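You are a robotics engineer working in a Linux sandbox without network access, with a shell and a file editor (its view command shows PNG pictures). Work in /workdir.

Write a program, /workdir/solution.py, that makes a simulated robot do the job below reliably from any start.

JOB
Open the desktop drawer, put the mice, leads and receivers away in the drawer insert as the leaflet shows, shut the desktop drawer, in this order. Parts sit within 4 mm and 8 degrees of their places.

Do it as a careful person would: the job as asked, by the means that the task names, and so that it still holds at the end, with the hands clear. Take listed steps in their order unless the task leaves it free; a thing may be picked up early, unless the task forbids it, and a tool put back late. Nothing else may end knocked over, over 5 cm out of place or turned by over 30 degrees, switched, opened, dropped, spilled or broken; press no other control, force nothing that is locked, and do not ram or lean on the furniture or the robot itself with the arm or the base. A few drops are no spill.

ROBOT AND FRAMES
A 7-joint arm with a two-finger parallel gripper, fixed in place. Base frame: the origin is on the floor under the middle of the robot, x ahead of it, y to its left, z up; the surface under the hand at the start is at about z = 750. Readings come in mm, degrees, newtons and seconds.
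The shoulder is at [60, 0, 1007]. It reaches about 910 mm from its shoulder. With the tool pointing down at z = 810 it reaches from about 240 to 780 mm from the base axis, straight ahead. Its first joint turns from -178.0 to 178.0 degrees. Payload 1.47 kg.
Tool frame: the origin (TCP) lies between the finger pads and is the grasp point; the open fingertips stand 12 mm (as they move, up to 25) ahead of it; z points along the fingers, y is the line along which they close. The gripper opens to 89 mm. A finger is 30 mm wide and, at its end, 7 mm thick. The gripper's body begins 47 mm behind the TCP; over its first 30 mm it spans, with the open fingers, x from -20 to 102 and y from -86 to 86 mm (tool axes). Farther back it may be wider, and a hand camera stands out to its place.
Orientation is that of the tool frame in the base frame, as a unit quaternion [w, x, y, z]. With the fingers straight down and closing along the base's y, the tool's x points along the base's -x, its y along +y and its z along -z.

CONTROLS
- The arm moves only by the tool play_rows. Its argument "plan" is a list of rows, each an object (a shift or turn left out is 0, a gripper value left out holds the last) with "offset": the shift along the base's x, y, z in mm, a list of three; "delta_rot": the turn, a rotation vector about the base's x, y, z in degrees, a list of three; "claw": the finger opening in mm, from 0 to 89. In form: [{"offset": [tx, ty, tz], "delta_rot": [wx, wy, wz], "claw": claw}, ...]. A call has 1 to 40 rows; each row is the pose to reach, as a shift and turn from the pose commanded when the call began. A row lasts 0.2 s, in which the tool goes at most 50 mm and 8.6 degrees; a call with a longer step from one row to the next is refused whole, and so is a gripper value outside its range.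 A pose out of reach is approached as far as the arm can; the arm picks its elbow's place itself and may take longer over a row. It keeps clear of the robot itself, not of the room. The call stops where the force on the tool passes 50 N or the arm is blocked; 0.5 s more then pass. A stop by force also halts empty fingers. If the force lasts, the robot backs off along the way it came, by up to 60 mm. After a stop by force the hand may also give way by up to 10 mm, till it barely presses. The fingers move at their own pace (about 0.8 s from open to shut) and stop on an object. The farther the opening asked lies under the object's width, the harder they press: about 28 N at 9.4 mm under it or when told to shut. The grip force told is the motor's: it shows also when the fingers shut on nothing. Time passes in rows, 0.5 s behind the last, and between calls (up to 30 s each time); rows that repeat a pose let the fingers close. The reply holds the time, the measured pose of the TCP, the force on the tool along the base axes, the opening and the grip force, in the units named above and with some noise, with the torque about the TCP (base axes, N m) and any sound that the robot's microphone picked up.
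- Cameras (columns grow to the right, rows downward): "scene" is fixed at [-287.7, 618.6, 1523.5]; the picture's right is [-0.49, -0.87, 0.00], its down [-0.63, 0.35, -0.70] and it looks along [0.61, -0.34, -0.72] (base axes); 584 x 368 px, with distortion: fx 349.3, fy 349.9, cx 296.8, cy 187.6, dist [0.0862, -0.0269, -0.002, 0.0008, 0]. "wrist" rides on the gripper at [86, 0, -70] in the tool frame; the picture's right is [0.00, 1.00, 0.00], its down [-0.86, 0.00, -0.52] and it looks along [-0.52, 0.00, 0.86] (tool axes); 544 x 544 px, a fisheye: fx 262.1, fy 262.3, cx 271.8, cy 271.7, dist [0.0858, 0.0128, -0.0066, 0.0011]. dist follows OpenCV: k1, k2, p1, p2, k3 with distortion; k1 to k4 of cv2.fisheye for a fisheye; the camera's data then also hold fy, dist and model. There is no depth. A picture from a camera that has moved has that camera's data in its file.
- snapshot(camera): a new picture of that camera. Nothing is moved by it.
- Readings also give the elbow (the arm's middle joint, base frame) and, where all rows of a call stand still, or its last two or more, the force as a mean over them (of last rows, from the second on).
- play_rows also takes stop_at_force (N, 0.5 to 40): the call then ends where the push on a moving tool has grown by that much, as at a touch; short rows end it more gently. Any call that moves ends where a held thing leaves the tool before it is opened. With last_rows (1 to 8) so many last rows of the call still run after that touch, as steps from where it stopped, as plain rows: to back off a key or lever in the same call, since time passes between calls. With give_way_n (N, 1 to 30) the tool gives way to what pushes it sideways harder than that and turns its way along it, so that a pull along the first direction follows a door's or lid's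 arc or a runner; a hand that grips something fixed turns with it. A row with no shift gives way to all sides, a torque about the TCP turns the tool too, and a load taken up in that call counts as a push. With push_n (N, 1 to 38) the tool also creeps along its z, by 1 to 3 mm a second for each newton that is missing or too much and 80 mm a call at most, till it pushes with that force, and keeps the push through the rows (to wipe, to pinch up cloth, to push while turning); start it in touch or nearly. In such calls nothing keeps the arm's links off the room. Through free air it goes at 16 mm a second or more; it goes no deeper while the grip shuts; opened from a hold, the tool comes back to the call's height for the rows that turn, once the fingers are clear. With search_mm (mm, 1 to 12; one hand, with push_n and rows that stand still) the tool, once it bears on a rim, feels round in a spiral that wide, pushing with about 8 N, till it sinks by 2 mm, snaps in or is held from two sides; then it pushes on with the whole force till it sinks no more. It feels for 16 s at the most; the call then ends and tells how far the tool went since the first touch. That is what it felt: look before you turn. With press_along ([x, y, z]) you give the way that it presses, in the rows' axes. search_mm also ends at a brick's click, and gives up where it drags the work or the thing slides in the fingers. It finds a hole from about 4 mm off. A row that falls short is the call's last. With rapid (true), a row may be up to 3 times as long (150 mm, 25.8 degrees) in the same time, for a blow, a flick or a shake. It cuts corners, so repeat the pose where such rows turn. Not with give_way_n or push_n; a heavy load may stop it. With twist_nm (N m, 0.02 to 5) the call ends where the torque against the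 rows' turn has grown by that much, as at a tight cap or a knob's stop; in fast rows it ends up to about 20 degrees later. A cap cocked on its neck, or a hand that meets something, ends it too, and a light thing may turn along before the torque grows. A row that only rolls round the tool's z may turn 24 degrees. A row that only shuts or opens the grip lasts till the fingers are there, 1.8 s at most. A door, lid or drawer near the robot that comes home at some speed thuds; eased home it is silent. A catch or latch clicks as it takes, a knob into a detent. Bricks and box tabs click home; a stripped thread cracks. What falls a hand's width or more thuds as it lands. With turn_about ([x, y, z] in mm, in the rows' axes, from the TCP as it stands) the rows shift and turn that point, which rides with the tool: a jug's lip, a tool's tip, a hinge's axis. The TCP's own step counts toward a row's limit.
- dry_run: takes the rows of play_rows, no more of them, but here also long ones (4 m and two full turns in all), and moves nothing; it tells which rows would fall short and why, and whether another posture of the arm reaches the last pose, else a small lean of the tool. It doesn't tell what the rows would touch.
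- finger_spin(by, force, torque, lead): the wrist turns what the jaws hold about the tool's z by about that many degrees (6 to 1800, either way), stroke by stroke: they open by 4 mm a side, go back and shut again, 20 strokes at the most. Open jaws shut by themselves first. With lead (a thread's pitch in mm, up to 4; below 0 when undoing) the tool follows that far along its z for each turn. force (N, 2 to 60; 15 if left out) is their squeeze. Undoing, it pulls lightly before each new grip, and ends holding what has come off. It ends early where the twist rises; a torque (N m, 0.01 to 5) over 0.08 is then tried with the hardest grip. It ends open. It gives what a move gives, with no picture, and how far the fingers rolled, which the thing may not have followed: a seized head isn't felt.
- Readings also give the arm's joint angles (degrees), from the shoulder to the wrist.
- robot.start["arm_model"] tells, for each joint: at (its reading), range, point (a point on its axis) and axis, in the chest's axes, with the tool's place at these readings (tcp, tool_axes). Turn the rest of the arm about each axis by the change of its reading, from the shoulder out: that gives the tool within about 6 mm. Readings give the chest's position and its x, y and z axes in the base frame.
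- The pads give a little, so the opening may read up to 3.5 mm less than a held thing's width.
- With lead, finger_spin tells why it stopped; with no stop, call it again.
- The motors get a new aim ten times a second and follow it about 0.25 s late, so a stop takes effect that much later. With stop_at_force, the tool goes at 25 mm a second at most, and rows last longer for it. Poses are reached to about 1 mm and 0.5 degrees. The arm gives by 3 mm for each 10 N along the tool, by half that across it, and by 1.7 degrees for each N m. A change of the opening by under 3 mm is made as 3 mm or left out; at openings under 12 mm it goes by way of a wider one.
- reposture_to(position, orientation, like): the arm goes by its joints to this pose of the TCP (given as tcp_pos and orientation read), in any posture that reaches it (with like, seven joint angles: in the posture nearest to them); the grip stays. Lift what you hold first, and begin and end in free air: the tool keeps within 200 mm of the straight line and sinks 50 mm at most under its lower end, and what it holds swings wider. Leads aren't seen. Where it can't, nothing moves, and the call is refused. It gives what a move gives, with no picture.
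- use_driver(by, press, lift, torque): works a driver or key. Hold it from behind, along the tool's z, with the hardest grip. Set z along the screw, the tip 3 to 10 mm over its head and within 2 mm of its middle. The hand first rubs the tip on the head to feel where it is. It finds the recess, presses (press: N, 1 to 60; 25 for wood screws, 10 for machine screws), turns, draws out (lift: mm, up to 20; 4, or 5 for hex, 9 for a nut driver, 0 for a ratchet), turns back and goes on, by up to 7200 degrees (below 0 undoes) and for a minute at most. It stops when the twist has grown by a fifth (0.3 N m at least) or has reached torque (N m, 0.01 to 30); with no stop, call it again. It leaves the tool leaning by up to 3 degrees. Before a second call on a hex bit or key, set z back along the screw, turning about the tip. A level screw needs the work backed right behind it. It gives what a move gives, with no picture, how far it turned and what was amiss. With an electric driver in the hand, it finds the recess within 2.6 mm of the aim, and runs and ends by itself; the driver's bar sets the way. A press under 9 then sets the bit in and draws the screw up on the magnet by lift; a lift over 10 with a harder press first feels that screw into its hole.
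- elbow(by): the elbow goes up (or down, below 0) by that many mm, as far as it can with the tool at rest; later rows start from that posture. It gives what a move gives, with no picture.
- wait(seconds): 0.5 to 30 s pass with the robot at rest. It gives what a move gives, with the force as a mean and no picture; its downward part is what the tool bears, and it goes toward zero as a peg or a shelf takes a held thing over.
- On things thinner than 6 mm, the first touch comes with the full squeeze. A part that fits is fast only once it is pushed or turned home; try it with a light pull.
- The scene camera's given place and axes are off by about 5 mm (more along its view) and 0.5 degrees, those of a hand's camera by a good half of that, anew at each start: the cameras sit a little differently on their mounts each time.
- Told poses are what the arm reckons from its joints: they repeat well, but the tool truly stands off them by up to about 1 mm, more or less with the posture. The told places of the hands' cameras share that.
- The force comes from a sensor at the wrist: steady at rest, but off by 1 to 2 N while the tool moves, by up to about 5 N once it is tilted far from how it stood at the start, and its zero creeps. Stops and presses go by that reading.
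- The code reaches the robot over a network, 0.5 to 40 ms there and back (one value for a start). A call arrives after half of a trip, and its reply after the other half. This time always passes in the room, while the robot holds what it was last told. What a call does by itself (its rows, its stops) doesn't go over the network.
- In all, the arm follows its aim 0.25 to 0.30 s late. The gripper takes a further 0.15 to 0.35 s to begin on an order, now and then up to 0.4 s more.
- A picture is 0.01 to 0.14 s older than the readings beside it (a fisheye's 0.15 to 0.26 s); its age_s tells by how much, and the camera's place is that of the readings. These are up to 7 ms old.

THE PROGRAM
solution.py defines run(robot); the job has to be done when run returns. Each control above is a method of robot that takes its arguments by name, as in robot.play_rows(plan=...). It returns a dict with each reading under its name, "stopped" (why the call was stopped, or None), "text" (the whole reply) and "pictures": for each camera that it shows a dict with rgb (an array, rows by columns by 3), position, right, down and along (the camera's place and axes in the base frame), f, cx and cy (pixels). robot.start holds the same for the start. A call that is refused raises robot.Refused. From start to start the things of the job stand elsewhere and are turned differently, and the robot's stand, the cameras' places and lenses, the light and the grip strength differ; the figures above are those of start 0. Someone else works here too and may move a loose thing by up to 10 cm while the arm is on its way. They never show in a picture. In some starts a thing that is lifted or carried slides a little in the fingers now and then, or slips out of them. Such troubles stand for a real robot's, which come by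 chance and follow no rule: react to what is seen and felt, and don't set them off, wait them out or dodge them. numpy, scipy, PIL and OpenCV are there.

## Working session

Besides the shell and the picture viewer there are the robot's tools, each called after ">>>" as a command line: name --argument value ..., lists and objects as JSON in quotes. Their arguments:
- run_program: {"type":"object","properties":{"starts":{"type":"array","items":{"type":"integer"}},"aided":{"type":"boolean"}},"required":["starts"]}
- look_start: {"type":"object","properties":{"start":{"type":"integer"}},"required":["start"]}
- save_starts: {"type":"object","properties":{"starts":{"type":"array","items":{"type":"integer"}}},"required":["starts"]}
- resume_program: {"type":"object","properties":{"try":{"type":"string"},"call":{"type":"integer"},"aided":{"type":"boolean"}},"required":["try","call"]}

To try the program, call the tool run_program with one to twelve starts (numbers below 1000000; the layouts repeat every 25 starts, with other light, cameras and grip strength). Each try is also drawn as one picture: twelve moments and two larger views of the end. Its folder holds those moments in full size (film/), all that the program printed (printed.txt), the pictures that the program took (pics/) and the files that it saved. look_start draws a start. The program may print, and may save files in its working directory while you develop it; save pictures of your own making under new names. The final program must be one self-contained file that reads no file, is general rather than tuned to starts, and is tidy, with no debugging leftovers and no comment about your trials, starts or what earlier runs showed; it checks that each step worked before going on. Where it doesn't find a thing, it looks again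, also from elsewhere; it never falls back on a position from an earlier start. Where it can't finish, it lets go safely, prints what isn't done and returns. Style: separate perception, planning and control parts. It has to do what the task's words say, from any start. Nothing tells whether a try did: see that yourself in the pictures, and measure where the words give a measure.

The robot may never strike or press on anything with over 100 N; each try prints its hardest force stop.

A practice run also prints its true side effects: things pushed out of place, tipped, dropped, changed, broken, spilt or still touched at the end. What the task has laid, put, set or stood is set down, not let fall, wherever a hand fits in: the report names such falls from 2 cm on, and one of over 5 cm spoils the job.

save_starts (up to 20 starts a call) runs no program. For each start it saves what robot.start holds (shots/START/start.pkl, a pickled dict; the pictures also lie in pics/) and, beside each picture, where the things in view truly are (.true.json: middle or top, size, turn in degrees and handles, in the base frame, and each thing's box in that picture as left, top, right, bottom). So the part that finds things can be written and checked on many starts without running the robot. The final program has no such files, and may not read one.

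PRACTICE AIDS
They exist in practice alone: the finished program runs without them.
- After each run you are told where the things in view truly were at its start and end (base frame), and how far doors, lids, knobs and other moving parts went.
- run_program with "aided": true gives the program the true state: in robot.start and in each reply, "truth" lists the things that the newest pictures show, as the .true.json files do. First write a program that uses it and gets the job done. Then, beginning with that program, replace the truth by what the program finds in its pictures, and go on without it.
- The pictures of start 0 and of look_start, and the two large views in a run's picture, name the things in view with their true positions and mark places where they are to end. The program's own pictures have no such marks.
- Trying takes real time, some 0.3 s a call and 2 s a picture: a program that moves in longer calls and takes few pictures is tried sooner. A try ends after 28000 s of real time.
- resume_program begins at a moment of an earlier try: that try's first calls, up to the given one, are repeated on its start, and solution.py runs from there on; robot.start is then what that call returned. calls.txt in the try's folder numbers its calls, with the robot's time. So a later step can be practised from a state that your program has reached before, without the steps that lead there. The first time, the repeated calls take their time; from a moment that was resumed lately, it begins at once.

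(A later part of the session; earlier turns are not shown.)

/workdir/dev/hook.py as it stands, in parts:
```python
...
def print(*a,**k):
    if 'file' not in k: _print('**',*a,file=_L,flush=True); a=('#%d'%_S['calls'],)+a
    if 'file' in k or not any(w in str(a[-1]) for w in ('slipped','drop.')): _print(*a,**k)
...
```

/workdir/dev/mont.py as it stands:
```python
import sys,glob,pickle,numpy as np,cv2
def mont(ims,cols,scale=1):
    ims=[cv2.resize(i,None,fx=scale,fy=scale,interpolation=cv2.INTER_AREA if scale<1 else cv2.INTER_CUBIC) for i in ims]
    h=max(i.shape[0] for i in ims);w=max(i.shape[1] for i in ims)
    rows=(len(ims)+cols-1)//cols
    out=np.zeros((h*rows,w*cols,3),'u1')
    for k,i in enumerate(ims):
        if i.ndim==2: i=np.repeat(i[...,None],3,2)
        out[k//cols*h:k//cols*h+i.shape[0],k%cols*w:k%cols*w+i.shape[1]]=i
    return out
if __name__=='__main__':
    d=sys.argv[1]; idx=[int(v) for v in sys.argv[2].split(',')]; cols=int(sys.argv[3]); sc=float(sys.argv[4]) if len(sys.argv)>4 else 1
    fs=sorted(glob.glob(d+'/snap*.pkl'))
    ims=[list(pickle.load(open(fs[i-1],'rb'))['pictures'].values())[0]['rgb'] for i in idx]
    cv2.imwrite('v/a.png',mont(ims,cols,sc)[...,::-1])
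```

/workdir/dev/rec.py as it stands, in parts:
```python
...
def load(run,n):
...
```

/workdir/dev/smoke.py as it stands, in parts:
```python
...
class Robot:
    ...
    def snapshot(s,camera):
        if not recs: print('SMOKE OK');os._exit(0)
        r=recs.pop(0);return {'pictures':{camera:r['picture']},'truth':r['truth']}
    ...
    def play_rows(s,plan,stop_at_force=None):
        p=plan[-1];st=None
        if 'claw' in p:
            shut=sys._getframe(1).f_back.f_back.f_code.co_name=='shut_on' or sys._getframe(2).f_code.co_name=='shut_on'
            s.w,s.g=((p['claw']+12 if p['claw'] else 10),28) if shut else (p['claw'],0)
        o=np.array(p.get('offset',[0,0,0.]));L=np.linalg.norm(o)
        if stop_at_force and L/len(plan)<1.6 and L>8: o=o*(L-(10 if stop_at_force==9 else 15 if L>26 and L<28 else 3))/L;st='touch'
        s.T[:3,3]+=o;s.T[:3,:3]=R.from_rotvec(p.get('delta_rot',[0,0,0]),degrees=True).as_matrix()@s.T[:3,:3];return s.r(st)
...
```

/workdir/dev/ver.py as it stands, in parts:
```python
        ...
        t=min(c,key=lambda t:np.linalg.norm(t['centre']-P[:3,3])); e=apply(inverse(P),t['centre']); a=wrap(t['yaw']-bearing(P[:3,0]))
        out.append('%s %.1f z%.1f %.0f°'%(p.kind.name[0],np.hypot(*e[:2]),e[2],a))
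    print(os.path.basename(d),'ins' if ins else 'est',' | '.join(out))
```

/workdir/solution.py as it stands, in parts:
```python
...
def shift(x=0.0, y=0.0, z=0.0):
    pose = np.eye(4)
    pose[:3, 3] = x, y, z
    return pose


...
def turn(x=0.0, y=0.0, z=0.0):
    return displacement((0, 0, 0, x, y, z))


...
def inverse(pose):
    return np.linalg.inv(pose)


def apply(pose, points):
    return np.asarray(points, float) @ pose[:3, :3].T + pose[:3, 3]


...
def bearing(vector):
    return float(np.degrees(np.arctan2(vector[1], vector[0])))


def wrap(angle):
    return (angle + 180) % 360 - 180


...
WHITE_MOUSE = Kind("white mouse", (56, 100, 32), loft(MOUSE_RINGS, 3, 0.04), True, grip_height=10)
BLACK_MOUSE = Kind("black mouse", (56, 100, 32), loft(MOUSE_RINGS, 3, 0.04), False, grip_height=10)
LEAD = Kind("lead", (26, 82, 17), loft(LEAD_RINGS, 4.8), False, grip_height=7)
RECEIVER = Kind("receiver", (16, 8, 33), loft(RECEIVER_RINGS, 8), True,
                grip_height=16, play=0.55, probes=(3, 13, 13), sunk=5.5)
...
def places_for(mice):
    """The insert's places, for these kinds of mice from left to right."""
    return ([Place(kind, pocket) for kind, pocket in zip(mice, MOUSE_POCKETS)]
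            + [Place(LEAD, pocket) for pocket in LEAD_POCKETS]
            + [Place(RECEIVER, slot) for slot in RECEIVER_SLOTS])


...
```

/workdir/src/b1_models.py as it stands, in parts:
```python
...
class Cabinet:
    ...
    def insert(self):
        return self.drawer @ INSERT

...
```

View /workdir/v/l1.png

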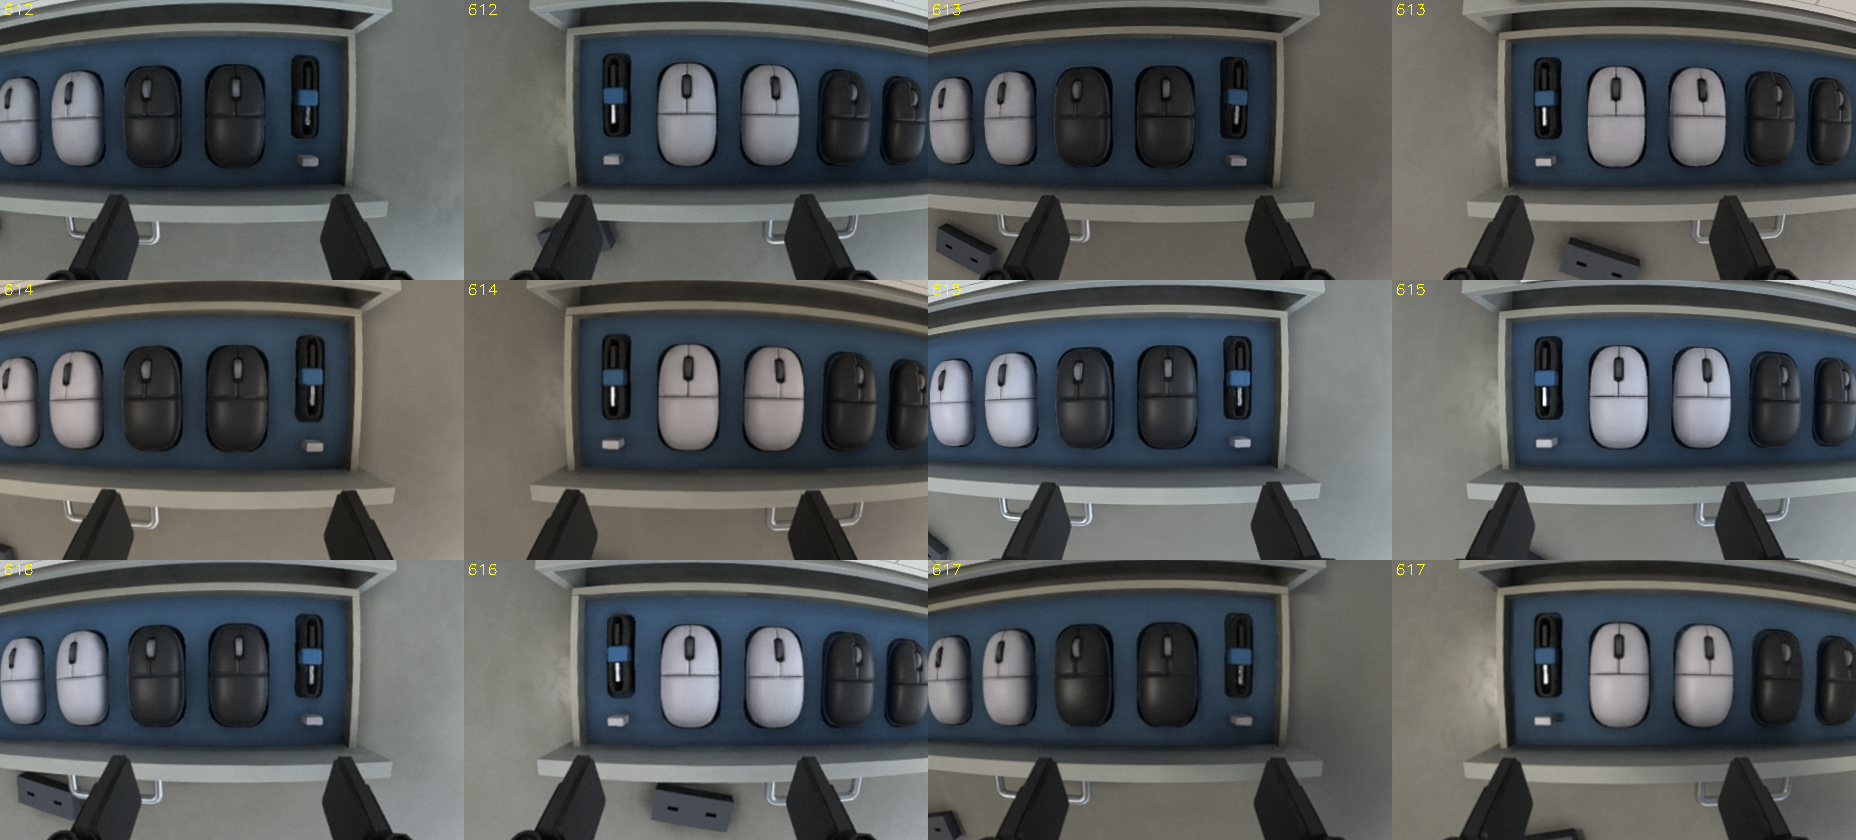

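View /workdir/v/l2.png

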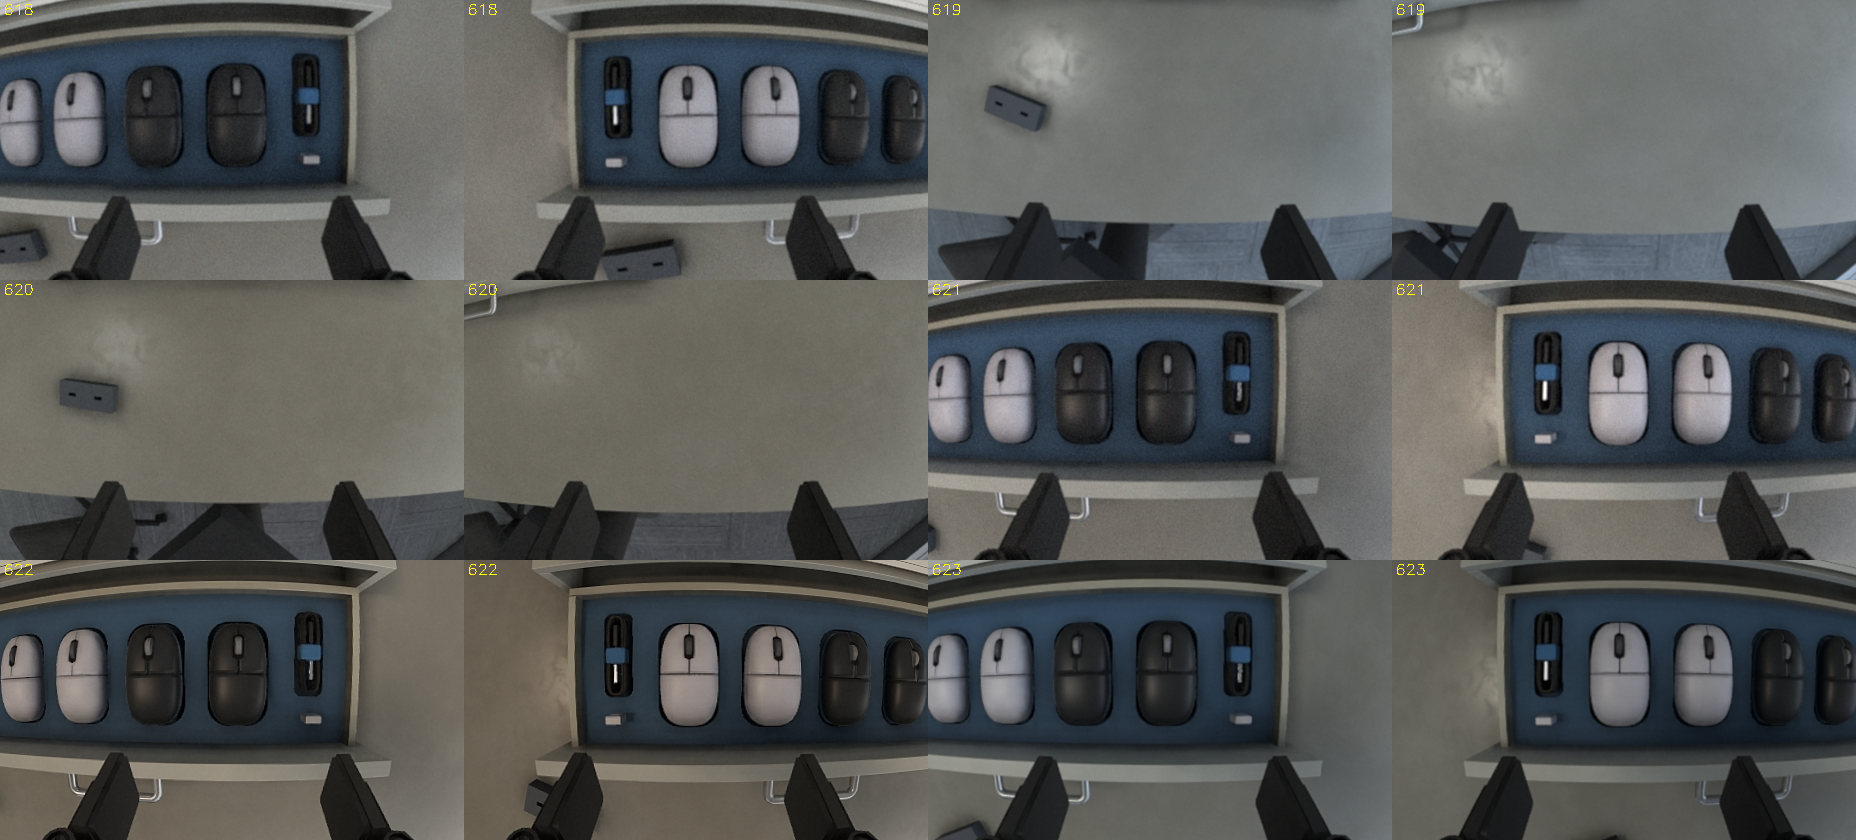

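```bash
cd /workdir && for d in runs/054_start6*; do python - "$d" <<'EOF'
import sys,glob,json,re,os
d=sys.argv[1]
calls=[l.split() for l in open(d+'/calls.txt') if l[0].isdigit()]
snaps=[int(c[0]) for c in calls if c[-1]=='snapshot']
print(os.path.basename(d),len(calls),snaps[-12:] if d[-3:] in('619','620') else snaps[-2:])
EOF
done; cat dev/rec.py | head -30; python - <<'EOF'
import pickle,glob
f=sorted(glob.glob('/workdir/runs/053_start500/p[0-9]*.pkl'))[-1]
r=pickle.load(open(f,'rb'))
for t in r['truth'][:12]: print({k:v for k,v in t.items() if k in('name','centre','yaw','size')})
EOF
```

```text
054_start612 308 [294, 297]
054_start613 279 [265, 268]
054_start614 451 [437, 440]
054_start615 282 [268, 271]
054_start616 239 [225, 228]
054_start617 375 [361, 364]
054_start618 262 [248, 251]
054_start619 422 [363, 366, 368, 381, 387, 390, 393, 397, 400, 413, 416, 419]
054_start620 304 [233, 238, 242, 254, 259, 263, 266, 279, 282, 295, 298, 301]
054_start621 522 [508, 511]
054_start622 503 [489, 492]
054_start623 263 [250, 252]
from lib import *
NM={'white travel mouse':WHITE_MOUSE,'black travel mouse':BLACK_MOUSE,'tied lead':LEAD,'white receiver':RECEIVER,'receiver stand':STAND}
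KN={k.name:k for k in NM.values()};KN.update({k.name+str(i):k for i,k in enumerate((*FALLEN,LEAD_ON_BACK))});KN.update(receiver0=LYING_RECEIVERS[0],receiver1=LYING_RECEIVERS[1])
def rdir(run): return sorted(glob.glob('/workdir/runs/%s'%run) or glob.glob('/workdir/runs/%s*'%run))[0]
def load(run,n):
    r=pickle.load(open(rdir(run)+'/p%03d.pkl'%n,'rb'))
    if n<=5 and os.path.exists(rdir(run)+'/p006.pkl') and not r['state']: r['mount0']=r['mount'];r['mount']=pickle.load(open(rdir(run)+'/p006.pkl','rb'))['mount']
    r['picture']=sharpened(r['picture'])
    if r['picture'].get('model')=='fisheye': r['picture']=balanced(r['picture'],r['mount'])
    hand=[b.grown(1).placed(r['tool']) for b in (*finger_boxes(r['opening']),HAND_BODY)]
    r['view']=View(r['picture'],r['tool']@r['mount'],hand) if r['picture'].get('model')=='fisheye' else View(r['picture'],told_camera_pose(r['picture']))
    if r['state']:
        s=r['state'];W=World(Cabinet(*s['cab']),places_for([WHITE_MOUSE]*2+[BLACK_MOUSE]*2),[Thing(KN[k],p) for k,p in s['loose']])
        for p,f in zip(W.places,s['filled']): p.filled=p.stowed=f
        r['world']=W
    r['things']=[Thing(NM[t['name']],shift(*t['centre'])@turn(z=t['yaw']-(90 if NM[t['name']] is STAND else 0))@shift(z=-NM[t['name']].size[2]/2)) for t in r['truth'] or [] if t['name'] in NM]
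    return r
def every(run):
    for f in sorted(glob.glob(rdir(run)+'/p[0-9]*.pkl')): yield int(f[-7:-4]),load(run,int(f[-7:-4]))
def near(r,kind,P=None):
    P=r['tool'][:3,3] if P is None else P
    return min([t for t in r['things'] if t.kind is kind],key=lambda t:np.linalg.norm(t.middle-P),default=None)
def zoom(v,P,half,size=300,gamma=.6):
    c=v.project(np.array(P));h=half*270/np.linalg.norm(P-v.eye);s=size/2/h
    g=(np.stack(np.meshgrid(np.arange(size),np.arange(size)),-1)+.5)/s-.5+c-h
    return (255*(np.clip(v.colours(g),0,255)/255)**gamma).astype('u1')
{'name': 'desktop drawer', 'centre': [416.0, 373.0, 780.0]}
{'name': 'white travel mouse', 'centre': [347.0, 483.0, 784.0], 'size': [56.0, 100.0, 32.0], 'yaw': -45.0}
{'name': 'white travel mouse', 'centre': [407.0, 424.0, 784.0], 'size': [56.0, 100.0, 32.0], 'yaw': -45.0}
{'name': 'black travel mouse', 'centre': [466.0, 364.0, 784.0], 'size': [56.0, 100.0, 32.0], 'yaw': -45.0}
{'name': 'black travel mouse', 'centre': [525.0, 305.0, 784.0], 'size': [56.0, 100.0, 32.0], 'yaw': -45.0}
{'name': 'tied lead', 'centre': [313.0, 549.0, 779.0], 'size': [26.0, 82.0, 17.0], 'yaw': -46.0}
{'name': 'white receiver', 'centre': [546.0, 223.0, 782.0], 'size': [16.0, 8.0, 33.0], 'yaw': -45.0}
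{'name': 'tied lead', 'centre': [590.0, 269.0, 779.0], 'size': [26.0, 82.0, 17.0], 'yaw': -45.0}
{'name': 'white receiver', 'centre': [266.0, 504.0, 782.0], 'size': [16.0, 8.0, 33.0], 'yaw': -45.0}
{'name': 'drawer insert', 'centre': [440.0, 398.0, 769.0], 'size': [477.0, 152.0, 15.0], 'yaw': -45.0}
{'name': 'receiver stand', 'centre': [126.0, 392.0, 760.0], 'size': [90.0, 40.0, 20.0], 'yaw': -37.0}
{'name': 'leaflet', 'centre': [575.0, 533.0, 971.0], 'size': [420.0, 193.0, 265.0], 'yaw': -45.0}
```

```bash
cd /workdir && cat > dev/measure_tail.py <<'EOF'


def run(robot):
    NM={'white travel mouse':WHITE_MOUSE,'black travel mouse':BLACK_MOUSE,'tied lead':LEAD,'white receiver':RECEIVER}
    T={}
    def add(r):
        for t in r.get('truth') or []: T[(t['name'],tuple(t['centre']))]=t
    add(robot.start); add(robot.snapshot(camera='wrist')); add(robot.snapshot(camera='scene'))
    dr=[t for t in T.values() if t['name']=='desktop drawer'][0]
    way=np.array(dr['centre'])-robot.start['tcp_pos']; way[2]=0; way*=0.6
    robot.play_rows(plan=[{'offset':list(map(float,way*k/6+np.array([0,0,8*k])))} for k in range(1,7)])
    add(robot.snapshot(camera='wrist'))
    ins=[t for t in T.values() if 'insert' in t['name']][0]
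    mice=[t for t in T.values() if 'mouse' in t['name']]
    I=shift(*ins['centre'][:2],777)@turn(z=ins['yaw'])
    out=[]
    for p in places_for([WHITE_MOUSE]*2+[BLACK_MOUSE]*2):
        P=I@p.local@shift(z=p.kind.size[2]/2)
        c=[t for t in T.values() if NM.get(t['name']) is p.kind]
        if not c: out.append('none');continue
        t=min(c,key=lambda t:np.linalg.norm(t['centre']-P[:3,3])); e=apply(inverse(P),t['centre']); a=wrap(t['yaw']-bearing(P[:3,0]))
        out.append('%s %.1f,%.1f,%.1f %.0f°'%(p.kind.name[0],*e,a))
    print(' | '.join(out))
EOF
cat dev/final_v3.py dev/measure_tail.py > solution.py
```

```text
(no output)
```

>>> resume_program --try "054_start617" --call 364 --aided true

```text
start 617: the program ran to its end; ended at 758 s after 4 calls; force stops 0; side effects: none; picture: runs/055_start617/film.png
truly, at the start (base frame, mm): desktop drawer middle [567.0, 454.0, 780.0], slid to 0.0 (shut 0.0, open 165.0); white travel mouse middle [322.0, 353.0, 766.0], turned -164.0 degrees; white travel mouse middle [281.0, 575.0, 766.0], turned 169.0 degrees; black travel mouse middle [559.0, 64.0, 766.0], turned 13.0 degrees; black travel mouse middle [590.0, 227.0, 766.0], turned -148.0 degrees; tied lead middle [460.0, 210.0, 758.0], turned 60.0 degrees; white receiver middle [145.0, 376.0, 775.0], turned -32.0 degrees; tied lead middle [505.0, 330.0, 758.0], turned 12.0 degrees; white receiver middle [183.0, 353.0, 775.0], turned -32.0 degrees; receiver stand middle [164.0, 365.0, 760.0], turned -32.0 degrees
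truly, at the end (base frame, mm): desktop drawer middle [451.0, 338.0, 780.0], slid to 164.8 (shut 0.0, open 165.0); white travel mouse middle [383.0, 447.0, 784.0], turned -45.0 degrees; white travel mouse middle [442.0, 388.0, 784.0], turned -45.0 degrees; black travel mouse middle [500.0, 328.0, 784.0], turned -45.0 degrees; black travel mouse middle [560.0, 268.0, 784.0], turned -45.0 degrees; tied lead middle [625.0, 231.0, 779.0], turned -45.0 degrees; white receiver middle [582.0, 187.0, 782.0], turned -45.0 degrees; tied lead middle [347.0, 512.0, 779.0], turned -44.0 degrees; white receiver middle [302.0, 469.0, 782.0], turned -45.0 degrees; drawer insert middle [476.0, 362.0, 769.0], turned -45.0 degrees; leaflet middle [625.0, 482.0, 971.0], turned -46.0 degrees; receiver stand middle [164.0, 365.0, 760.0], turned -32.0 degrees
truly, parts that move: desktop drawer slides from 0 (shut) to 165 (open) mm: 0 at the start, 0 to 165 on the way, 164.8 at the end
w 0.1,-0.9,0.0 0° | w -0.4,-0.9,0.0 0° | b -1.0,-2.3,0.0 0° | b -0.1,-2.3,0.0 0° | l 0.7,-1.4,0.0 1° | l -0.0,-3.5,0.0 0° | r -0.7,0.8,-0.5 0° | r 0.7,-0.6,-0.5 0°
```

```bash
cd /workdir && cp dev/final_v3.py solution.py && sed -n 60,135p src/b1_models.py && cd dev && sed -e "s/'%s %.1f z%.1f %.0f°'%(p.kind.name\[0\],np.hypot(\*e\[:2\]),e\[2\],a)/'%s %.1f,%.1f'%(p.kind.name[0],*e[:2])/" ver.py > ver2.py && python ver2.py 053 052
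```

```text
@dataclass(frozen=True, eq=False)
class Kind:
    name: str
    size: tuple
    body: np.ndarray      # points whose convex hull makes its outline
    light: bool           # lighter than the desk
    grip_height: float    # of the fingertips over its underside
    play: float = 2.0          # how far off it may be and still go into its place
    probes: tuple = (1, 5, 5)  # at so many spots it is tried there, after one look and after the next
    sunk: float = 3.0          # this close to the bottom of its place it is surely in
    standing: object = None       # for a thing that has fallen over: what it is when it stands,
    rotation: tuple = (0, 0, 0)   # and the turn that it has made

    @property
    def top(self):
        """The middle of its body's upper face."""
        return np.r_[(self.body.min(0) + self.body.max(0))[:2] / 2, self.body[:, 2].max()]

    def box(self, pose=IDENTITY):
        width, length, height = self.size
        return Box((-width / 2, width / 2), (-length / 2, length / 2), (0, height), pose)


MOUSE_RINGS = [(1, 27, -49.5, 49), (7, 28.2, -50.6, 50), (18, 28, -49.7, 48.9),
               (24, 25.6, -44.2, 40.6), (28, 21.2, -30.2, 18), (31.5, 8, -12, 6)]
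MOUSE_SEAMS = [[(-25, 0.7, 24.3), (-22, 0.7, 27.2), (-16, 0.7, 30), (-7, 0.7, 31.6),
                (7, 0.7, 31.6), (16, 0.7, 30), (22, 0.7, 27.2), (25, 0.7, 24.3)],
               [(0, 3, 31.8), (0, 12, 31.2)], [(0, 40, 24.3), (0, 46, 20.6)]]
MOUSE_WELL = [(0, 13.9, 30.7), (3.5, 15.4, 30.5), (4.3, 17, 30.6), (4.3, 34.3, 27), (3.5, 36.6, 25.2),
              (0, 38.4, 24.4)]  # its right half
MOUSE_WHEEL = [(3, 20, 30.5), (3, 34, 28)]  # its right side
LEAD_RINGS = [(1, 9.8, -39.5, 39.5), (4, 10.5, -39.8, 39.8), (13, 10.2, -40, 40),
              (16, 6.9, -38.6, 38.6)]
LEAD_BAND = [(8, 7.5, 17), (-8, 7.5, 17)]
LEAD_PLUG_SIDE = [(2.3, -27, 14), (2.3, -10, 14)]
LEAD_PLUG = [(0, y, 15.5) for y in range(-25, -11, 2)]  # the silver one
LEAD_PLUG_ENDS = (-27.3, -8.75)
LEAD_FACE = 16.0  # the height of the band's rim and of the plugs; upside down, the plugs lie 3 mm lower
RECEIVER_RINGS = [(12, 7.9, -3.9, 3.9), (32.8, 7.9, -3.9, 3.9), (33.6, 7.2, -3.2, 3.2)]
PLUG_LENGTH = 11.0


def fallen(kind, rotation, grip_height):
    """The kind as it lies after this turn, again with its origin under its middle."""
    size = tuple(np.abs(apply(turn(*rotation), kind.size)).round())
    frame = shift(z=size[2] / 2) @ turn(*rotation) @ shift(z=-kind.size[2] / 2)
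    return Kind(kind.name, size, apply(frame, kind.body), kind.light, grip_height,
                standing=kind, rotation=rotation)


WHITE_MOUSE = Kind("white mouse", (56, 100, 32), loft(MOUSE_RINGS, 3, 0.04), True, grip_height=10)
BLACK_MOUSE = Kind("black mouse", (56, 100, 32), loft(MOUSE_RINGS, 3, 0.04), False, grip_height=10)
LEAD = Kind("lead", (26, 82, 17), loft(LEAD_RINGS, 4.8), False, grip_height=7)
RECEIVER = Kind("receiver", (16, 8, 33), loft(RECEIVER_RINGS, 8), True,
                grip_height=16, play=0.55, probes=(3, 13, 13), sunk=5.5)
STAND = Kind("receiver stand", (40, 90, 20), Box((-20, 20), (-45, 45), (0, 20)).surface(), False,
             grip_height=4)
MICE = (WHITE_MOUSE, BLACK_MOUSE)
MICE_ON_BACK = tuple(fallen(mouse, (0, 180, 0), 10) for mouse in MICE)
MICE_ON_SIDE = tuple(fallen(mouse, (0, 90, 0), 22) for mouse in MICE)  # the underside faces -x
LEAD_ON_SIDE = fallen(LEAD, (0, 90, 0), 7)
LEAD_ON_BACK = fallen(LEAD, (0, 180, 0), 3)  # passes for an upright one, but for a close look
LYING_RECEIVERS = (fallen(RECEIVER, (-90, 0, 0), 2.5),                 # the plug points to -y
                   fallen(RECEIVER, (-69.28, 69.28, 69.28), 4))
FALLEN = (*MICE_ON_BACK, *MICE_ON_SIDE, LEAD_ON_SIDE, *LYING_RECEIVERS)
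STOWING_ORDER = (WHITE_MOUSE, BLACK_MOUSE, LEAD, RECEIVER)
STAND_SLOTS = [shift(0, y, 20 - PLUG_LENGTH) @ turn(z=90) for y in (-22, 22)]


@dataclass(eq=False)
class Thing:
    kind: Kind
    pose: np.ndarray

    @property
053_start500 ins w 0.1,-0.9 | w 0.3,-0.1 | b 0.4,-0.9 | b -0.1,-0.9 | l 1.4,0.8 | l -0.7,-1.4 | r 0.0,0.1 | r 0.7,-0.6
053_start501 ins w -1.3,-0.9 | w 0.3,-0.1 | b -0.3,-0.1 | b 0.6,-0.1 | l 0.7,-1.4 | l -0.0,-2.1 | r 0.0,0.1 | r -0.0,0.1
053_start502 ins w 0.0,-0.2 | w -1.0,-1.2 | b -1.0,-1.2 | b 0.0,-0.2 | l 0.0,-2.2 | l -1.0,1.8 | r 0.0,0.2 | r 0.0,0.2
053_start503 ins w 0.0,-1.2 | w 0.0,-0.2 | b 0.0,-0.2 | b 0.0,-1.2 | l 0.0,-1.2 | l 0.0,-2.2 | r 0.0,0.2 | r 0.0,0.2
053_start504 ins w 0.1,-0.9 | w -0.4,0.6 | b -1.0,0.6 | b 0.6,-0.1 | l 0.0,-2.1 | l 0.7,1.5 | r 0.7,0.8 | r 0.7,0.8
053_start505 ins w -1.0,-0.2 | w -1.0,-0.2 | b -1.0,-0.2 | b 0.0,-0.2 | l -1.0,-2.2 | l -1.0,-0.2 | r 0.0,0.2 | r 0.0,0.2
053_start506 ins w -1.0,-0.2 | w 0.0,-1.2 | b -1.0,-2.2 | b 0.0,-1.2 | l 0.0,-2.2 | l 0.0,-3.2 | r 0.0,0.2 | r 0.0,0.2
053_start507 ins w 0.1,-0.9 | w -1.1,-1.6 | b -1.0,-0.9 | b -0.1,-0.9 | l -1.4,-2.1 | l -0.0,-2.1 | r 0.0,-1.3 | r -0.0,0.1
053_start508 ins w 0.0,-0.2 | w 0.0,-0.2 | b -1.0,-0.2 | b -1.0,-1.2 | l 0.0,-2.2 | l 0.0,0.8 | r -1.0,0.2 | r 0.0,-0.8
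053_start509 ins w 0.0,0.8 | w 0.0,0.8 | b -2.0,-1.2 | b 0.0,-0.2 | l 1.0,-1.2 | l 1.0,-1.2 | r 0.0,0.2 | r 0.0,0.2
053_start510 ins w 0.0,-0.2 | w 1.0,-0.2 | b 0.0,-0.2 | b 0.0,-0.2 | l 0.0,-2.2 | l -1.0,0.8 | r 0.0,0.2 | r 1.0,0.2
053_start511 ins w -0.6,-0.1 | w -0.4,-0.9 | b -0.3,-0.1 | b -0.1,-0.9 | l -0.7,-1.4 | l -0.7,-1.4 | r 0.0,0.1 | r -0.0,0.1
052_start412 ins w -0.6,-1.6 | w -0.4,-0.9 | b -0.3,-0.1 | b -0.1,-0.9 | l 0.0,-2.1 | l -0.7,-1.4 | r 0.0,0.1 | r -0.0,0.1
052_start413 ins w -1.0,-0.2 | w 0.0,-0.2 | b 0.0,-0.2 | b 0.0,-0.2 | l 0.0,-1.2 | l -1.0,1.8 | r 0.0,0.2 | r 0.0,0.2
052_start418 ins w 1.5,-0.9 | w 1.7,-0.1 | b 0.4,-0.9 | b 1.3,-0.9 | l 0.0,-2.1 | l 1.4,-2.1 | r 0.7,0.8 | r 1.4,0.1
052_start421 ins w 0.8,-0.1 | w 1.7,-0.1 | b -1.0,0.6 | b -0.1,0.6 | l 0.0,2.2 | l -0.0,-0.6 | r 0.0,1.5 | r -0.0,0.1
```

```bash
cd /workdir && grep -n "def fit_held" -A28 src/*.py | cut -d- -f3- | cut -c1-130; grep -n "def locate_pockets" -A16 src/*.py | cut -d- -f3-; grep -n "def fit_thing" -A30 src/c3_things.py | cut -d- -f2-;  grep -n "def thing_shape" -A30 src/*.py | cut -d- -f3-; cat dev/hook.py | head -70
```

```text
src/c3_things.py:310:def fit_held(kind, tool, hold, view):
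    """The tool's pose in the frame of the thing that it holds, which may have slid from hold.

    Only a mouse is large enough for one view to tell how low it hangs; others keep their height.
    """
    large = kind in MICE
    freedom = np.r_[0.7 - 0.4 * np.abs(hold[:2, 1]), 2 * large, 0.5 + large * np.abs(hold[:3, 1])]
    expected, shape, fits = tool @ inverse(hold), shape_of(kind, "insert"), []
    lengthwise = (0,) if kind is RECEIVER else (0, -7, 7, -14, 14, -21, 21)
    for y, drop in itertools.product(lengthwise, (0, 5) if large else (0,)):
        start = shift(z=-drop) @ expected @ shift(y=y)
        fit = fit_shape(shape, start, [view], freedom * (1 + abs(y) / 7), reach=8)
        fits.append((fit.support - 0.05 * bool(y) - 0.01 * bool(drop), fit))
    _, best = max(fits, key=lambda entry: entry[0])
    return inverse(best.pose) @ tool if best.support > 0.35 else hold
src/c3_things.py:304:def locate_pockets(world, view, load):
    """The cabinet with its insert where a close view shows the pockets, past the load's box."""
    fit = fit_insert(world, insert_shape(), [view], 1.5, [load.grown(1)])
    return world.cabinet.with_insert_at(fit.pose) if fit.support > 0.5 else world.cabinet


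def fit_held(kind, tool, hold, view):
    """The tool's pose in the frame of the thing that it holds, which may have slid from hold.

    Only a mouse is large enough for one view to tell how low it hangs; others keep their height.
    """
    large = kind in MICE
    freedom = np.r_[0.7 - 0.4 * np.abs(hold[:2, 1]), 2 * large, 0.5 + large * np.abs(hold[:3, 1])]
    expected, shape, fits = tool @ inverse(hold), shape_of(kind, "insert"), []
    lengthwise = (0,) if kind is RECEIVER else (0, -7, 7, -14, 14, -21, 21)
    for y, drop in itertools.product(lengthwise, (0, 5) if large else (0,)):
        start = shift(z=-drop) @ expected @ shift(y=y)
84:def fit_thing(kind, pose, views, error, backdrop="desk", blinds=()):
    """Fit a thing whose pose is known to about error mm, and find which way round it lies."""
    def fit_from(start):
        return fit_shape(shape_of(kind, backdrop), start, views, FLAT * error, reach, blinds)

    pixel = min(np.linalg.norm(view.eye - pose[:3, 3]) / view.focal[0] for view in views)
    reach = int(np.clip(2 * error / pixel, 4, 24))
    fit = fit_from(pose)
    if error > 4 and 0.15 < fit.support < 0.8:
        others = [fit_from(pose @ displacement(sign * error * np.array(step))) for sign in (1, -1)
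                  for step in ((1, 0, 0, 0, 0, 0), (0, 1, 0, 0, 0, 0), (0, 0, 0, 0, 0, 1.5))]
        fit = max([fit] + others, key=lambda entry: entry.support)
    if kind in MICE_ON_SIDE:
        return max(fit, fit_from(other_way_round(kind, fit.pose)), key=lambda entry: entry.support)
    if sum(heading_evidence(kind, fit.pose, view) for view in views) < -0.1:
        fit = fit_from(other_way_round(kind, fit.pose))
    return fit


class SurfaceMap:
    """The desk or the insert as one view shows it, drawn from above."""

    STEP = 2.5
    LEVEL = 14.0  # what is this high over the surface is drawn in its true place

    def __init__(self, view, frame, ranges, backdrop, blinds):
        self.view, self.frame, self.backdrop = view, frame, backdrop
        self.origin = np.array(ranges)[:, 0]
        axes = [np.arange(low, high, self.STEP) for low, high in ranges]
        points = apply(frame, grid(*axes, [self.LEVEL])).reshape(*map(len, axes), 3)
        self.points = points


# ---------------- DEV HOOK ----------------
import pickle as _pk, sys as _sys, time as _time, traceback as _tb
np.set_printoptions(suppress=True,linewidth=200,precision=1)
_L=open('log.txt','w'); _S={'n':0,'truth':None,'t':0,'calls':0}
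def _log(*a): print(*a,file=_L,flush=True)
def _vec(T): return np.r_[T[:3,3],Rotation.from_matrix(T[:3,:3]).as_rotvec(degrees=True)]
def _kn(k): return k.name+('' if not k.standing else str((*FALLEN,LEAD_ON_BACK).index(k)))
def _who():
    f=_sys._getframe(2);n=[]
    while f and len(n)<6:
        if not f.f_code.co_name.startswith(('_','<')): n.append(f.f_code.co_name)
        f=f.f_back
    return '<'.join(n)
_call=Arm.call
def _c(self,control,aim=None,**a):
    _S['calls']+=1
    try: _call(self,control,aim,**a)
    finally:
        r=self._r
        _log('#%d'%_S['calls'],'t%.0f'%r['t'],_who(),len(a.get('plan',[])),self.pose[:3,3],'' if aim is None else 'e%s'%(self.pose-aim)[:3,3],'w',self.opening,'g',r['grasp_force'],'F',r['force'],'j',np.round(r['joint angles']).astype(int),self.stopped or '', (r['text'][r['text'].find('sound'):][:60] if 'sound' in r['text'] else ''))
Arm.call=_c
_note=Arm.note
def _n(self,r): self._r=r; _note(self,r)
Arm.note=_n
def _p(self,camera):
    r=self.robot.snapshot(camera=camera); _S['n']+=1; _S['calls']+=1; _S['truth']=r.get('truth')
    J=_S.get('job');W=J and J.world
    st=W and dict(cab=(W.cabinet.pose,W.cabinet.leaflet,W.cabinet.opened),loose=[(_kn(t.kind),t.pose) for t in W.loose],filled=[p.filled for p in W.places])
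    _pk.dump(dict(picture=r['pictures'][camera],truth=r.get('truth'),tool=self.arm.pose,opening=self.arm.opening,mount=self.mount,who=_who(),state=st,call=_S['calls'],extra=_S.get('extra')),open('p%03d.pkl'%_S['n'],'wb'))
    _log('#%d PIC %d'%(_S['calls'],_S['n']),_who(),'cpu %.0f'%_time.process_time())
    if W:
        C=inverse(W.cabinet.pose)
        for t in r.get('truth') or []:
            if t['name'] in _NM and t['tilt']>4 and 'survey' in _who():
                k=(t['name'],tuple(t['centre']),t['tilt'])
                if k not in _S: _S[k]=1;_log('    TRUE',t['name'],apply(C,t['centre']).round(),'yaw',round(wrap(t['yaw']-bearing(W.cabinet.pose[:3,0]))),'tilt',t['tilt'])
    return sharpened(r['pictures'][camera])
Cameras.picture=_p
_NM={'white travel mouse':WHITE_MOUSE,'black travel mouse':BLACK_MOUSE,'tied lead':LEAD,'white receiver':RECEIVER,'receiver stand':STAND}
def _err(kind,pose):
    ts=[t for t in _S['truth'] or [] if _NM.get(t['name']) is kind]
    if not ts: return ''
    c=apply(pose,(0,0,kind.size[2]/2)); t=min(ts,key=lambda t:np.linalg.norm(t['centre']-c))
    T=shift(*t['centre'])@turn(z=t['yaw']-(90 if kind is STAND else 0))
    e=_vec(inverse(T)@pose@shift(z=kind.size[2]/2))
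    if kind in (STAND,RECEIVER): e[5]=(wrap(bearing(pose[:3,0])-bearing(T[:3,0]))+90)%180-90; e[3:5]=0
    return 'err '+str(e)
def _wrap(name,show):
    f=globals()[name]
    def g(*a,**k):
        r=f(*a,**k)
        try: _log('   ',name,show(r,*a))
        except Exception as e: _log('   ',name,'?',e)
        return r
    globals()[name]=g
_wrap('fit_held',lambda r,kind,tool,hold,*a: None if r is None else '%s change %s prior %s post %s'%(kind.name,_vec(hold@inverse(r)),_err(kind,tool@inverse(hold)),_err(kind,tool@inverse(r))))
_wrap('locate_pockets',lambda r,W,*a:'fit_insert change %s'%(_vec(inverse(W.cabinet.insert)@r.insert)));_wrap('locate_drawer',lambda r,W,*a:'%.1f change %s'%(r.opened,_vec(inverse(W.cabinet.insert)@r.insert)[[0,1,5]]))
_wrap('find_camera_mount',lambda r,p,m: r is not None and _vec(inverse(m)@r))
_wrap('plug_depth',lambda r,*a:'%.1f'%r)
_sv=Lookout.survey
def _survey(self,W,*a):
    _sv(self,W,*a);C=inverse(W.cabinet.pose)
    _log('    SURVEY',''.join('01'[int(p.filled)] for p in W.places),' '.join((_kn(t.kind)[0] if t.kind is not STAND else 'S')+(_kn(t.kind)[-1] if t.kind.standing else '')+('' if t.on_desk else '^%d'%np.degrees(np.arccos(min(t.pose[2,2],1))))+'(%d,%d,%d)'%tuple(apply(C,t.middle).round()) for t in W.loose),'MISSING' if W.missing() else '')
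Lookout.survey=_survey
_wrap('receivers_in',lambda r,*a:len(r))
_wrap('fit_cabinet',lambda r,*a:r is not None and _vec(r))
_ft=fit_thing
def fit_thing(kind,pose,*a,**k):
```

```bash
cd /workdir && for d in runs/053_start5* runs/052_*; do grep -h "^    fit_held lead\|^#.*lower<feel_in" $d/log.txt | awk -v d=${d: -3} '/fit_held lead/{if(l)print l, "lowers", n; l=d" "$0; n=0; on=1; next} {n+=0.5} END{print l}' | sed -e 's/  */ /g' -e 's/fit_held lead//' -e 's/ lowers.*//' | cut -c1-150; done
```

```text
500  change [ 0.4 0.8 0. -0.4 0.4 0.8] prior err [ 0.6 0.4 0. 0. -0.1 0.3] post err [ 1.1 1.2 0. -0.3 0.3 1.2]
500  change [-0.6 0.1 -0. -0. -0.4 1.5] prior err [ 0.3 0.1 0.2 -0.3 -0. 0. ] post err [-0.4 0.2 0.2 -0.3 -0.4 1.5]
501  change [ 0.2 0.7 0. -0.4 0.4 0.2] prior err [ 0.2 0.3 0.4 0. -0.5 0.4] post err [ 0.4 1.1 0.4 -0.4 -0.1 0.7]
501  change [ 0.1 0.1 -0. -0.3 0.1 0.5] prior err [-0.2 0.7 0.4 -0.1 0.2 0.2] post err [-0. 0.8 0.4 -0.4 0.4 0.7]
502  change [ 0.5 -0.3 0. 0.2 0.8 -0.6] prior err [-0.2 -1.3 -0.7 -0.2 -0.1 0.3] post err [ 0.5 -1.6 -0.7 0. 0.7 -0.3]
502  change [ 0.7 -0.2 -0. 0.2 0.7 -1. ] prior err [ 0.2 -1.2 0. -0.5 -1.1 -0.1] post err [ 1. -1.4 0. -0.2 -0.5 -1.1]
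502  change [ 0.2 0.3 -0. -0.1 0.2 0.8] prior err [-0.1 0.5 0.1 -0. 0.1 0.1] post err [ 0.2 0.8 0.1 -0.2 0.3 1. ]
503  change [ 0.2 0.5 -0. -0.2 0.4 0.4] prior err [ 0.3 0.2 0.8 -0.1 0. -0. ] post err [ 0.6 0.7 0.8 -0.4 0.4 0.4]
503  change [ 0.3 0.9 -0. -0.3 0.4 0.7] prior err [ 0. -0.6 -0.7 0.2 0.1 0.4] post err [ 0.4 0.4 -0.7 -0.1 0.5 1.1]
504  change [ 0.7 -0.8 0. 0.3 0.8 -0.5] prior err [ 1. -0.5 -0.8 0.2 -0.2 0. ] post err [ 1.8 -1.3 -0.8 0.5 0.6 -0.5]
504  change [-0.1 1.9 0. -0.2 0.1 0.5] prior err [1. 1.2 1.9 0.2 0.1 0. ] post err [1. 3.1 1.9 0. 0.2 0.5]
504  change [ 0.1 0.9 -0. -0.4 0.1 0.5] prior err [ 0.5 0.3 0.2 0.1 0.1 -0.5] post err [ 0.6 1.3 0.2 -0.3 0.2 0. ]
505  change [ 0.8 -1.4 0. 0.5 0.9 -1.3] prior err [-0.2 -1.8 -0.2 -0.1 0.1 0.5] post err [ 0.7 -3.2 -0.2 0.4 1. -0.9]
505  change [ 0.8 -0.4 0. 0. 0.8 -1.2] prior err [-0.2 -1.9 -0.6 -0.7 -0.7 -0.6] post err [ 0.7 -2.4 -0.6 -0.6 0.1 -1.9]
505  change [0.3 0.8 0. 0.1 0.3 0.1] prior err [ 0.2 -0.2 -0.7 -0.1 0.1 0.2] post err [ 0.6 0.6 -0.7 -0. 0.4 0.3]
506  change [ 0.3 -0.1 -0. -0.2 0.6 0.3] prior err [-0. 0.9 0.1 -0. -0. 0.1] post err [ 0.4 0.9 0.1 -0.2 0.6 0.4]
506  change [0.1 0.5 0. 0.2 0.5 0.3] prior err [ 0.5 0.3 -0.6 0.2 -0. 0.1] post err [ 0.7 0.8 -0.6 0.4 0.5 0.4]
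507  change [ 0.3 0.9 0. -0.1 0.2 0.6] prior err [-0.2 0.6 0.4 0.2 -0.2 -0.3] post err [0.2 1.5 0.4 0.1 0. 0.3]
507  change [ 0.2 1. -0. -0.3 0.4 0.6] prior err [-0.4 0. -0.4 -0.1 -0. 0.2] post err [-0.1 1.1 -0.4 -0.4 0.4 0.8]
508  change [-0.2 0.3 0. -0.4 -0.6 0. ] prior err [ 0.2 -0.4 1.4 0.5 -0. -0.3] post err [-0.1 -0. 1.4 0.1 -0.6 -0.3]
508  change [-0.2 0.8 0. 1.1 -0. -0. ] prior err [ 0.7 0.4 0.5 -0.2 0.1 0. ] post err [0.6 1. 0.5 0.9 0.1 0. ]
509  change [ 0.3 0.6 -0. 0.4 0.5 0.5] prior err [-0.8 -0.3 -0.8 0.2 0.3 0.2] post err [-0.4 0.3 -0.8 0.6 0.8 0.7]
509  change [ 0. 1.5 -0. 0.1 0.2 0.3] prior err [-0.3 -1.2 2.7 0.1 -0.1 -0.3] post err [-0.3 0.3 2.7 0.3 0. 0.1]
509  change [ 0.2 1. -0. -0.9 0.2 0.5] prior err [-0.9 -1.4 -1.6 -0.5 -0.2 -0.3] post err [-0.7 -0.3 -1.6 -1.4 0. 0.2]
510  change [ 0.8 0.2 -0. -0.4 0.7 -1.1] prior err [ 0.2 -0.4 1. 0. 0.1 0.1] post err [ 1.1 -0.1 1. -0.4 0.8 -0.9]
510  change [ 0.2 1.9 -0. -0.3 0.2 0.7] prior err [ 0.2 0.9 2.3 -0. -0.1 -0.1] post err [ 0.4 2.8 2.3 -0.3 0.1 0.5]
510  change [ 0.2 0.1 -0. -0.4 0.2 0.5] prior err [ 0.4 -0. -0.8 0.2 -0.1 -0.1] post err [ 0.6 0.2 -0.8 -0.2 0.1 0.4]
511  change [ 0.2 0.6 0. -0.3 0.5 0.5] prior err [-0.2 0. -0.3 -0.1 -0.1 0.1] post err [ 0. 0.7 -0.3 -0.4 0.4 0.6]
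511  change [ 0.1 1. 0. -0.5 -0.1 0.4] prior err [ 0.2 -0.1 -0.4 0.1 0. 0.3] post err [ 0.3 1. -0.4 -0.4 -0. 0.7]
412  change [ 0.5 0.9 0. -0.7 0.6 0.8] prior err [ 0. 0.6 0.4 0. -0.1 -0. ] post err [ 0.6 1.6 0.4 -0.7 0.6 0.8]
412  change [-0.2 1.2 0. 0.7 0.1 0.2] prior err [-0.1 0.2 -0. -0. 0.1 0.1] post err [-0.3 1.3 -0. 0.7 0.2 0.3]
413  change [ 0.6 -0.7 0. 0.8 0.8 -0.6] prior err [-0.3 -0.3 0.3 0.1 0.1 0.1] post err [ 0.4 -1.1 0.3 0.9 1. -0.4]
413  change [ 0. 0.7 -0. 0.1 0.3 0.2] prior err [-0.1 0.6 0.1 -0. -0. 0.2] post err [-0.1 1.2 0.1 0.1 0.3 0.5]
418  change [ 0.1 0.6 0. -0.2 0.1 0.2] prior err [-0.2 0.5 -0.5 0.2 -0. 0.4] post err [-0.1 1.2 -0.5 0. 0.1 0.6]
418  change [ 0.1 0.3 0. -0.3 0.4 0.6] prior err [ 0.4 0.4 0.6 0.1 0.1 -0.2] post err [ 0.5 0.8 0.6 -0.2 0.5 0.4]
421  change [ 0.3 0.2 0. -0.3 0.1 0. ] prior err [-0.8 0.4 0.1 0. -0.1 0.3] post err [-0.5 0.6 0.1 -0.3 0. 0.4]
421  change [ 0.7 -1.1 0. 0.4 0.7 -1.1] prior err [-1. 0.2 -0.5 0. 0.1 0.3] post err [-0.2 -0.9 -0.5 0.5 0.8 -0.8]
```

```bash
cd /workdir && ls runs/054_start619/pics | grep wrist.png | tr -d '_wrist.png' | tr '\n' ' '; python - <<'EOF'
import glob,cv2,sys,os
sys.path.insert(0,'/workdir/dev')
from mont import mont
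fs=sorted(glob.glob('/workdir/runs/054_start619/pics/*_wrist.png'))
ims=[]
for f in fs[-44:-8]:
    im=cv2.imread(f)[100:480,60:484].copy();cv2.putText(im,os.path.basename(f)[:3],(3,24),0,0.9,(0,255,255),2);ims.append(im)
cv2.imwrite('/workdir/v/a.png',mont(ims,6,0.7))
EOF
```

```text
000 006 010 012 015 021 024 041 045 064 067 083 087 101 105 108 125 129 133 136 144 150 154 158 166 171 177 180 186 192 196 199 206 211 216 219 227 233 237 240 251 253 256 260 262 265 268 272 275 281 298 301 304 308 312 316 319 326 332 337 345 357 362 367 379 396 399 402 405 409 412 414 428 434 437 440 445 448 461 464 467 
```

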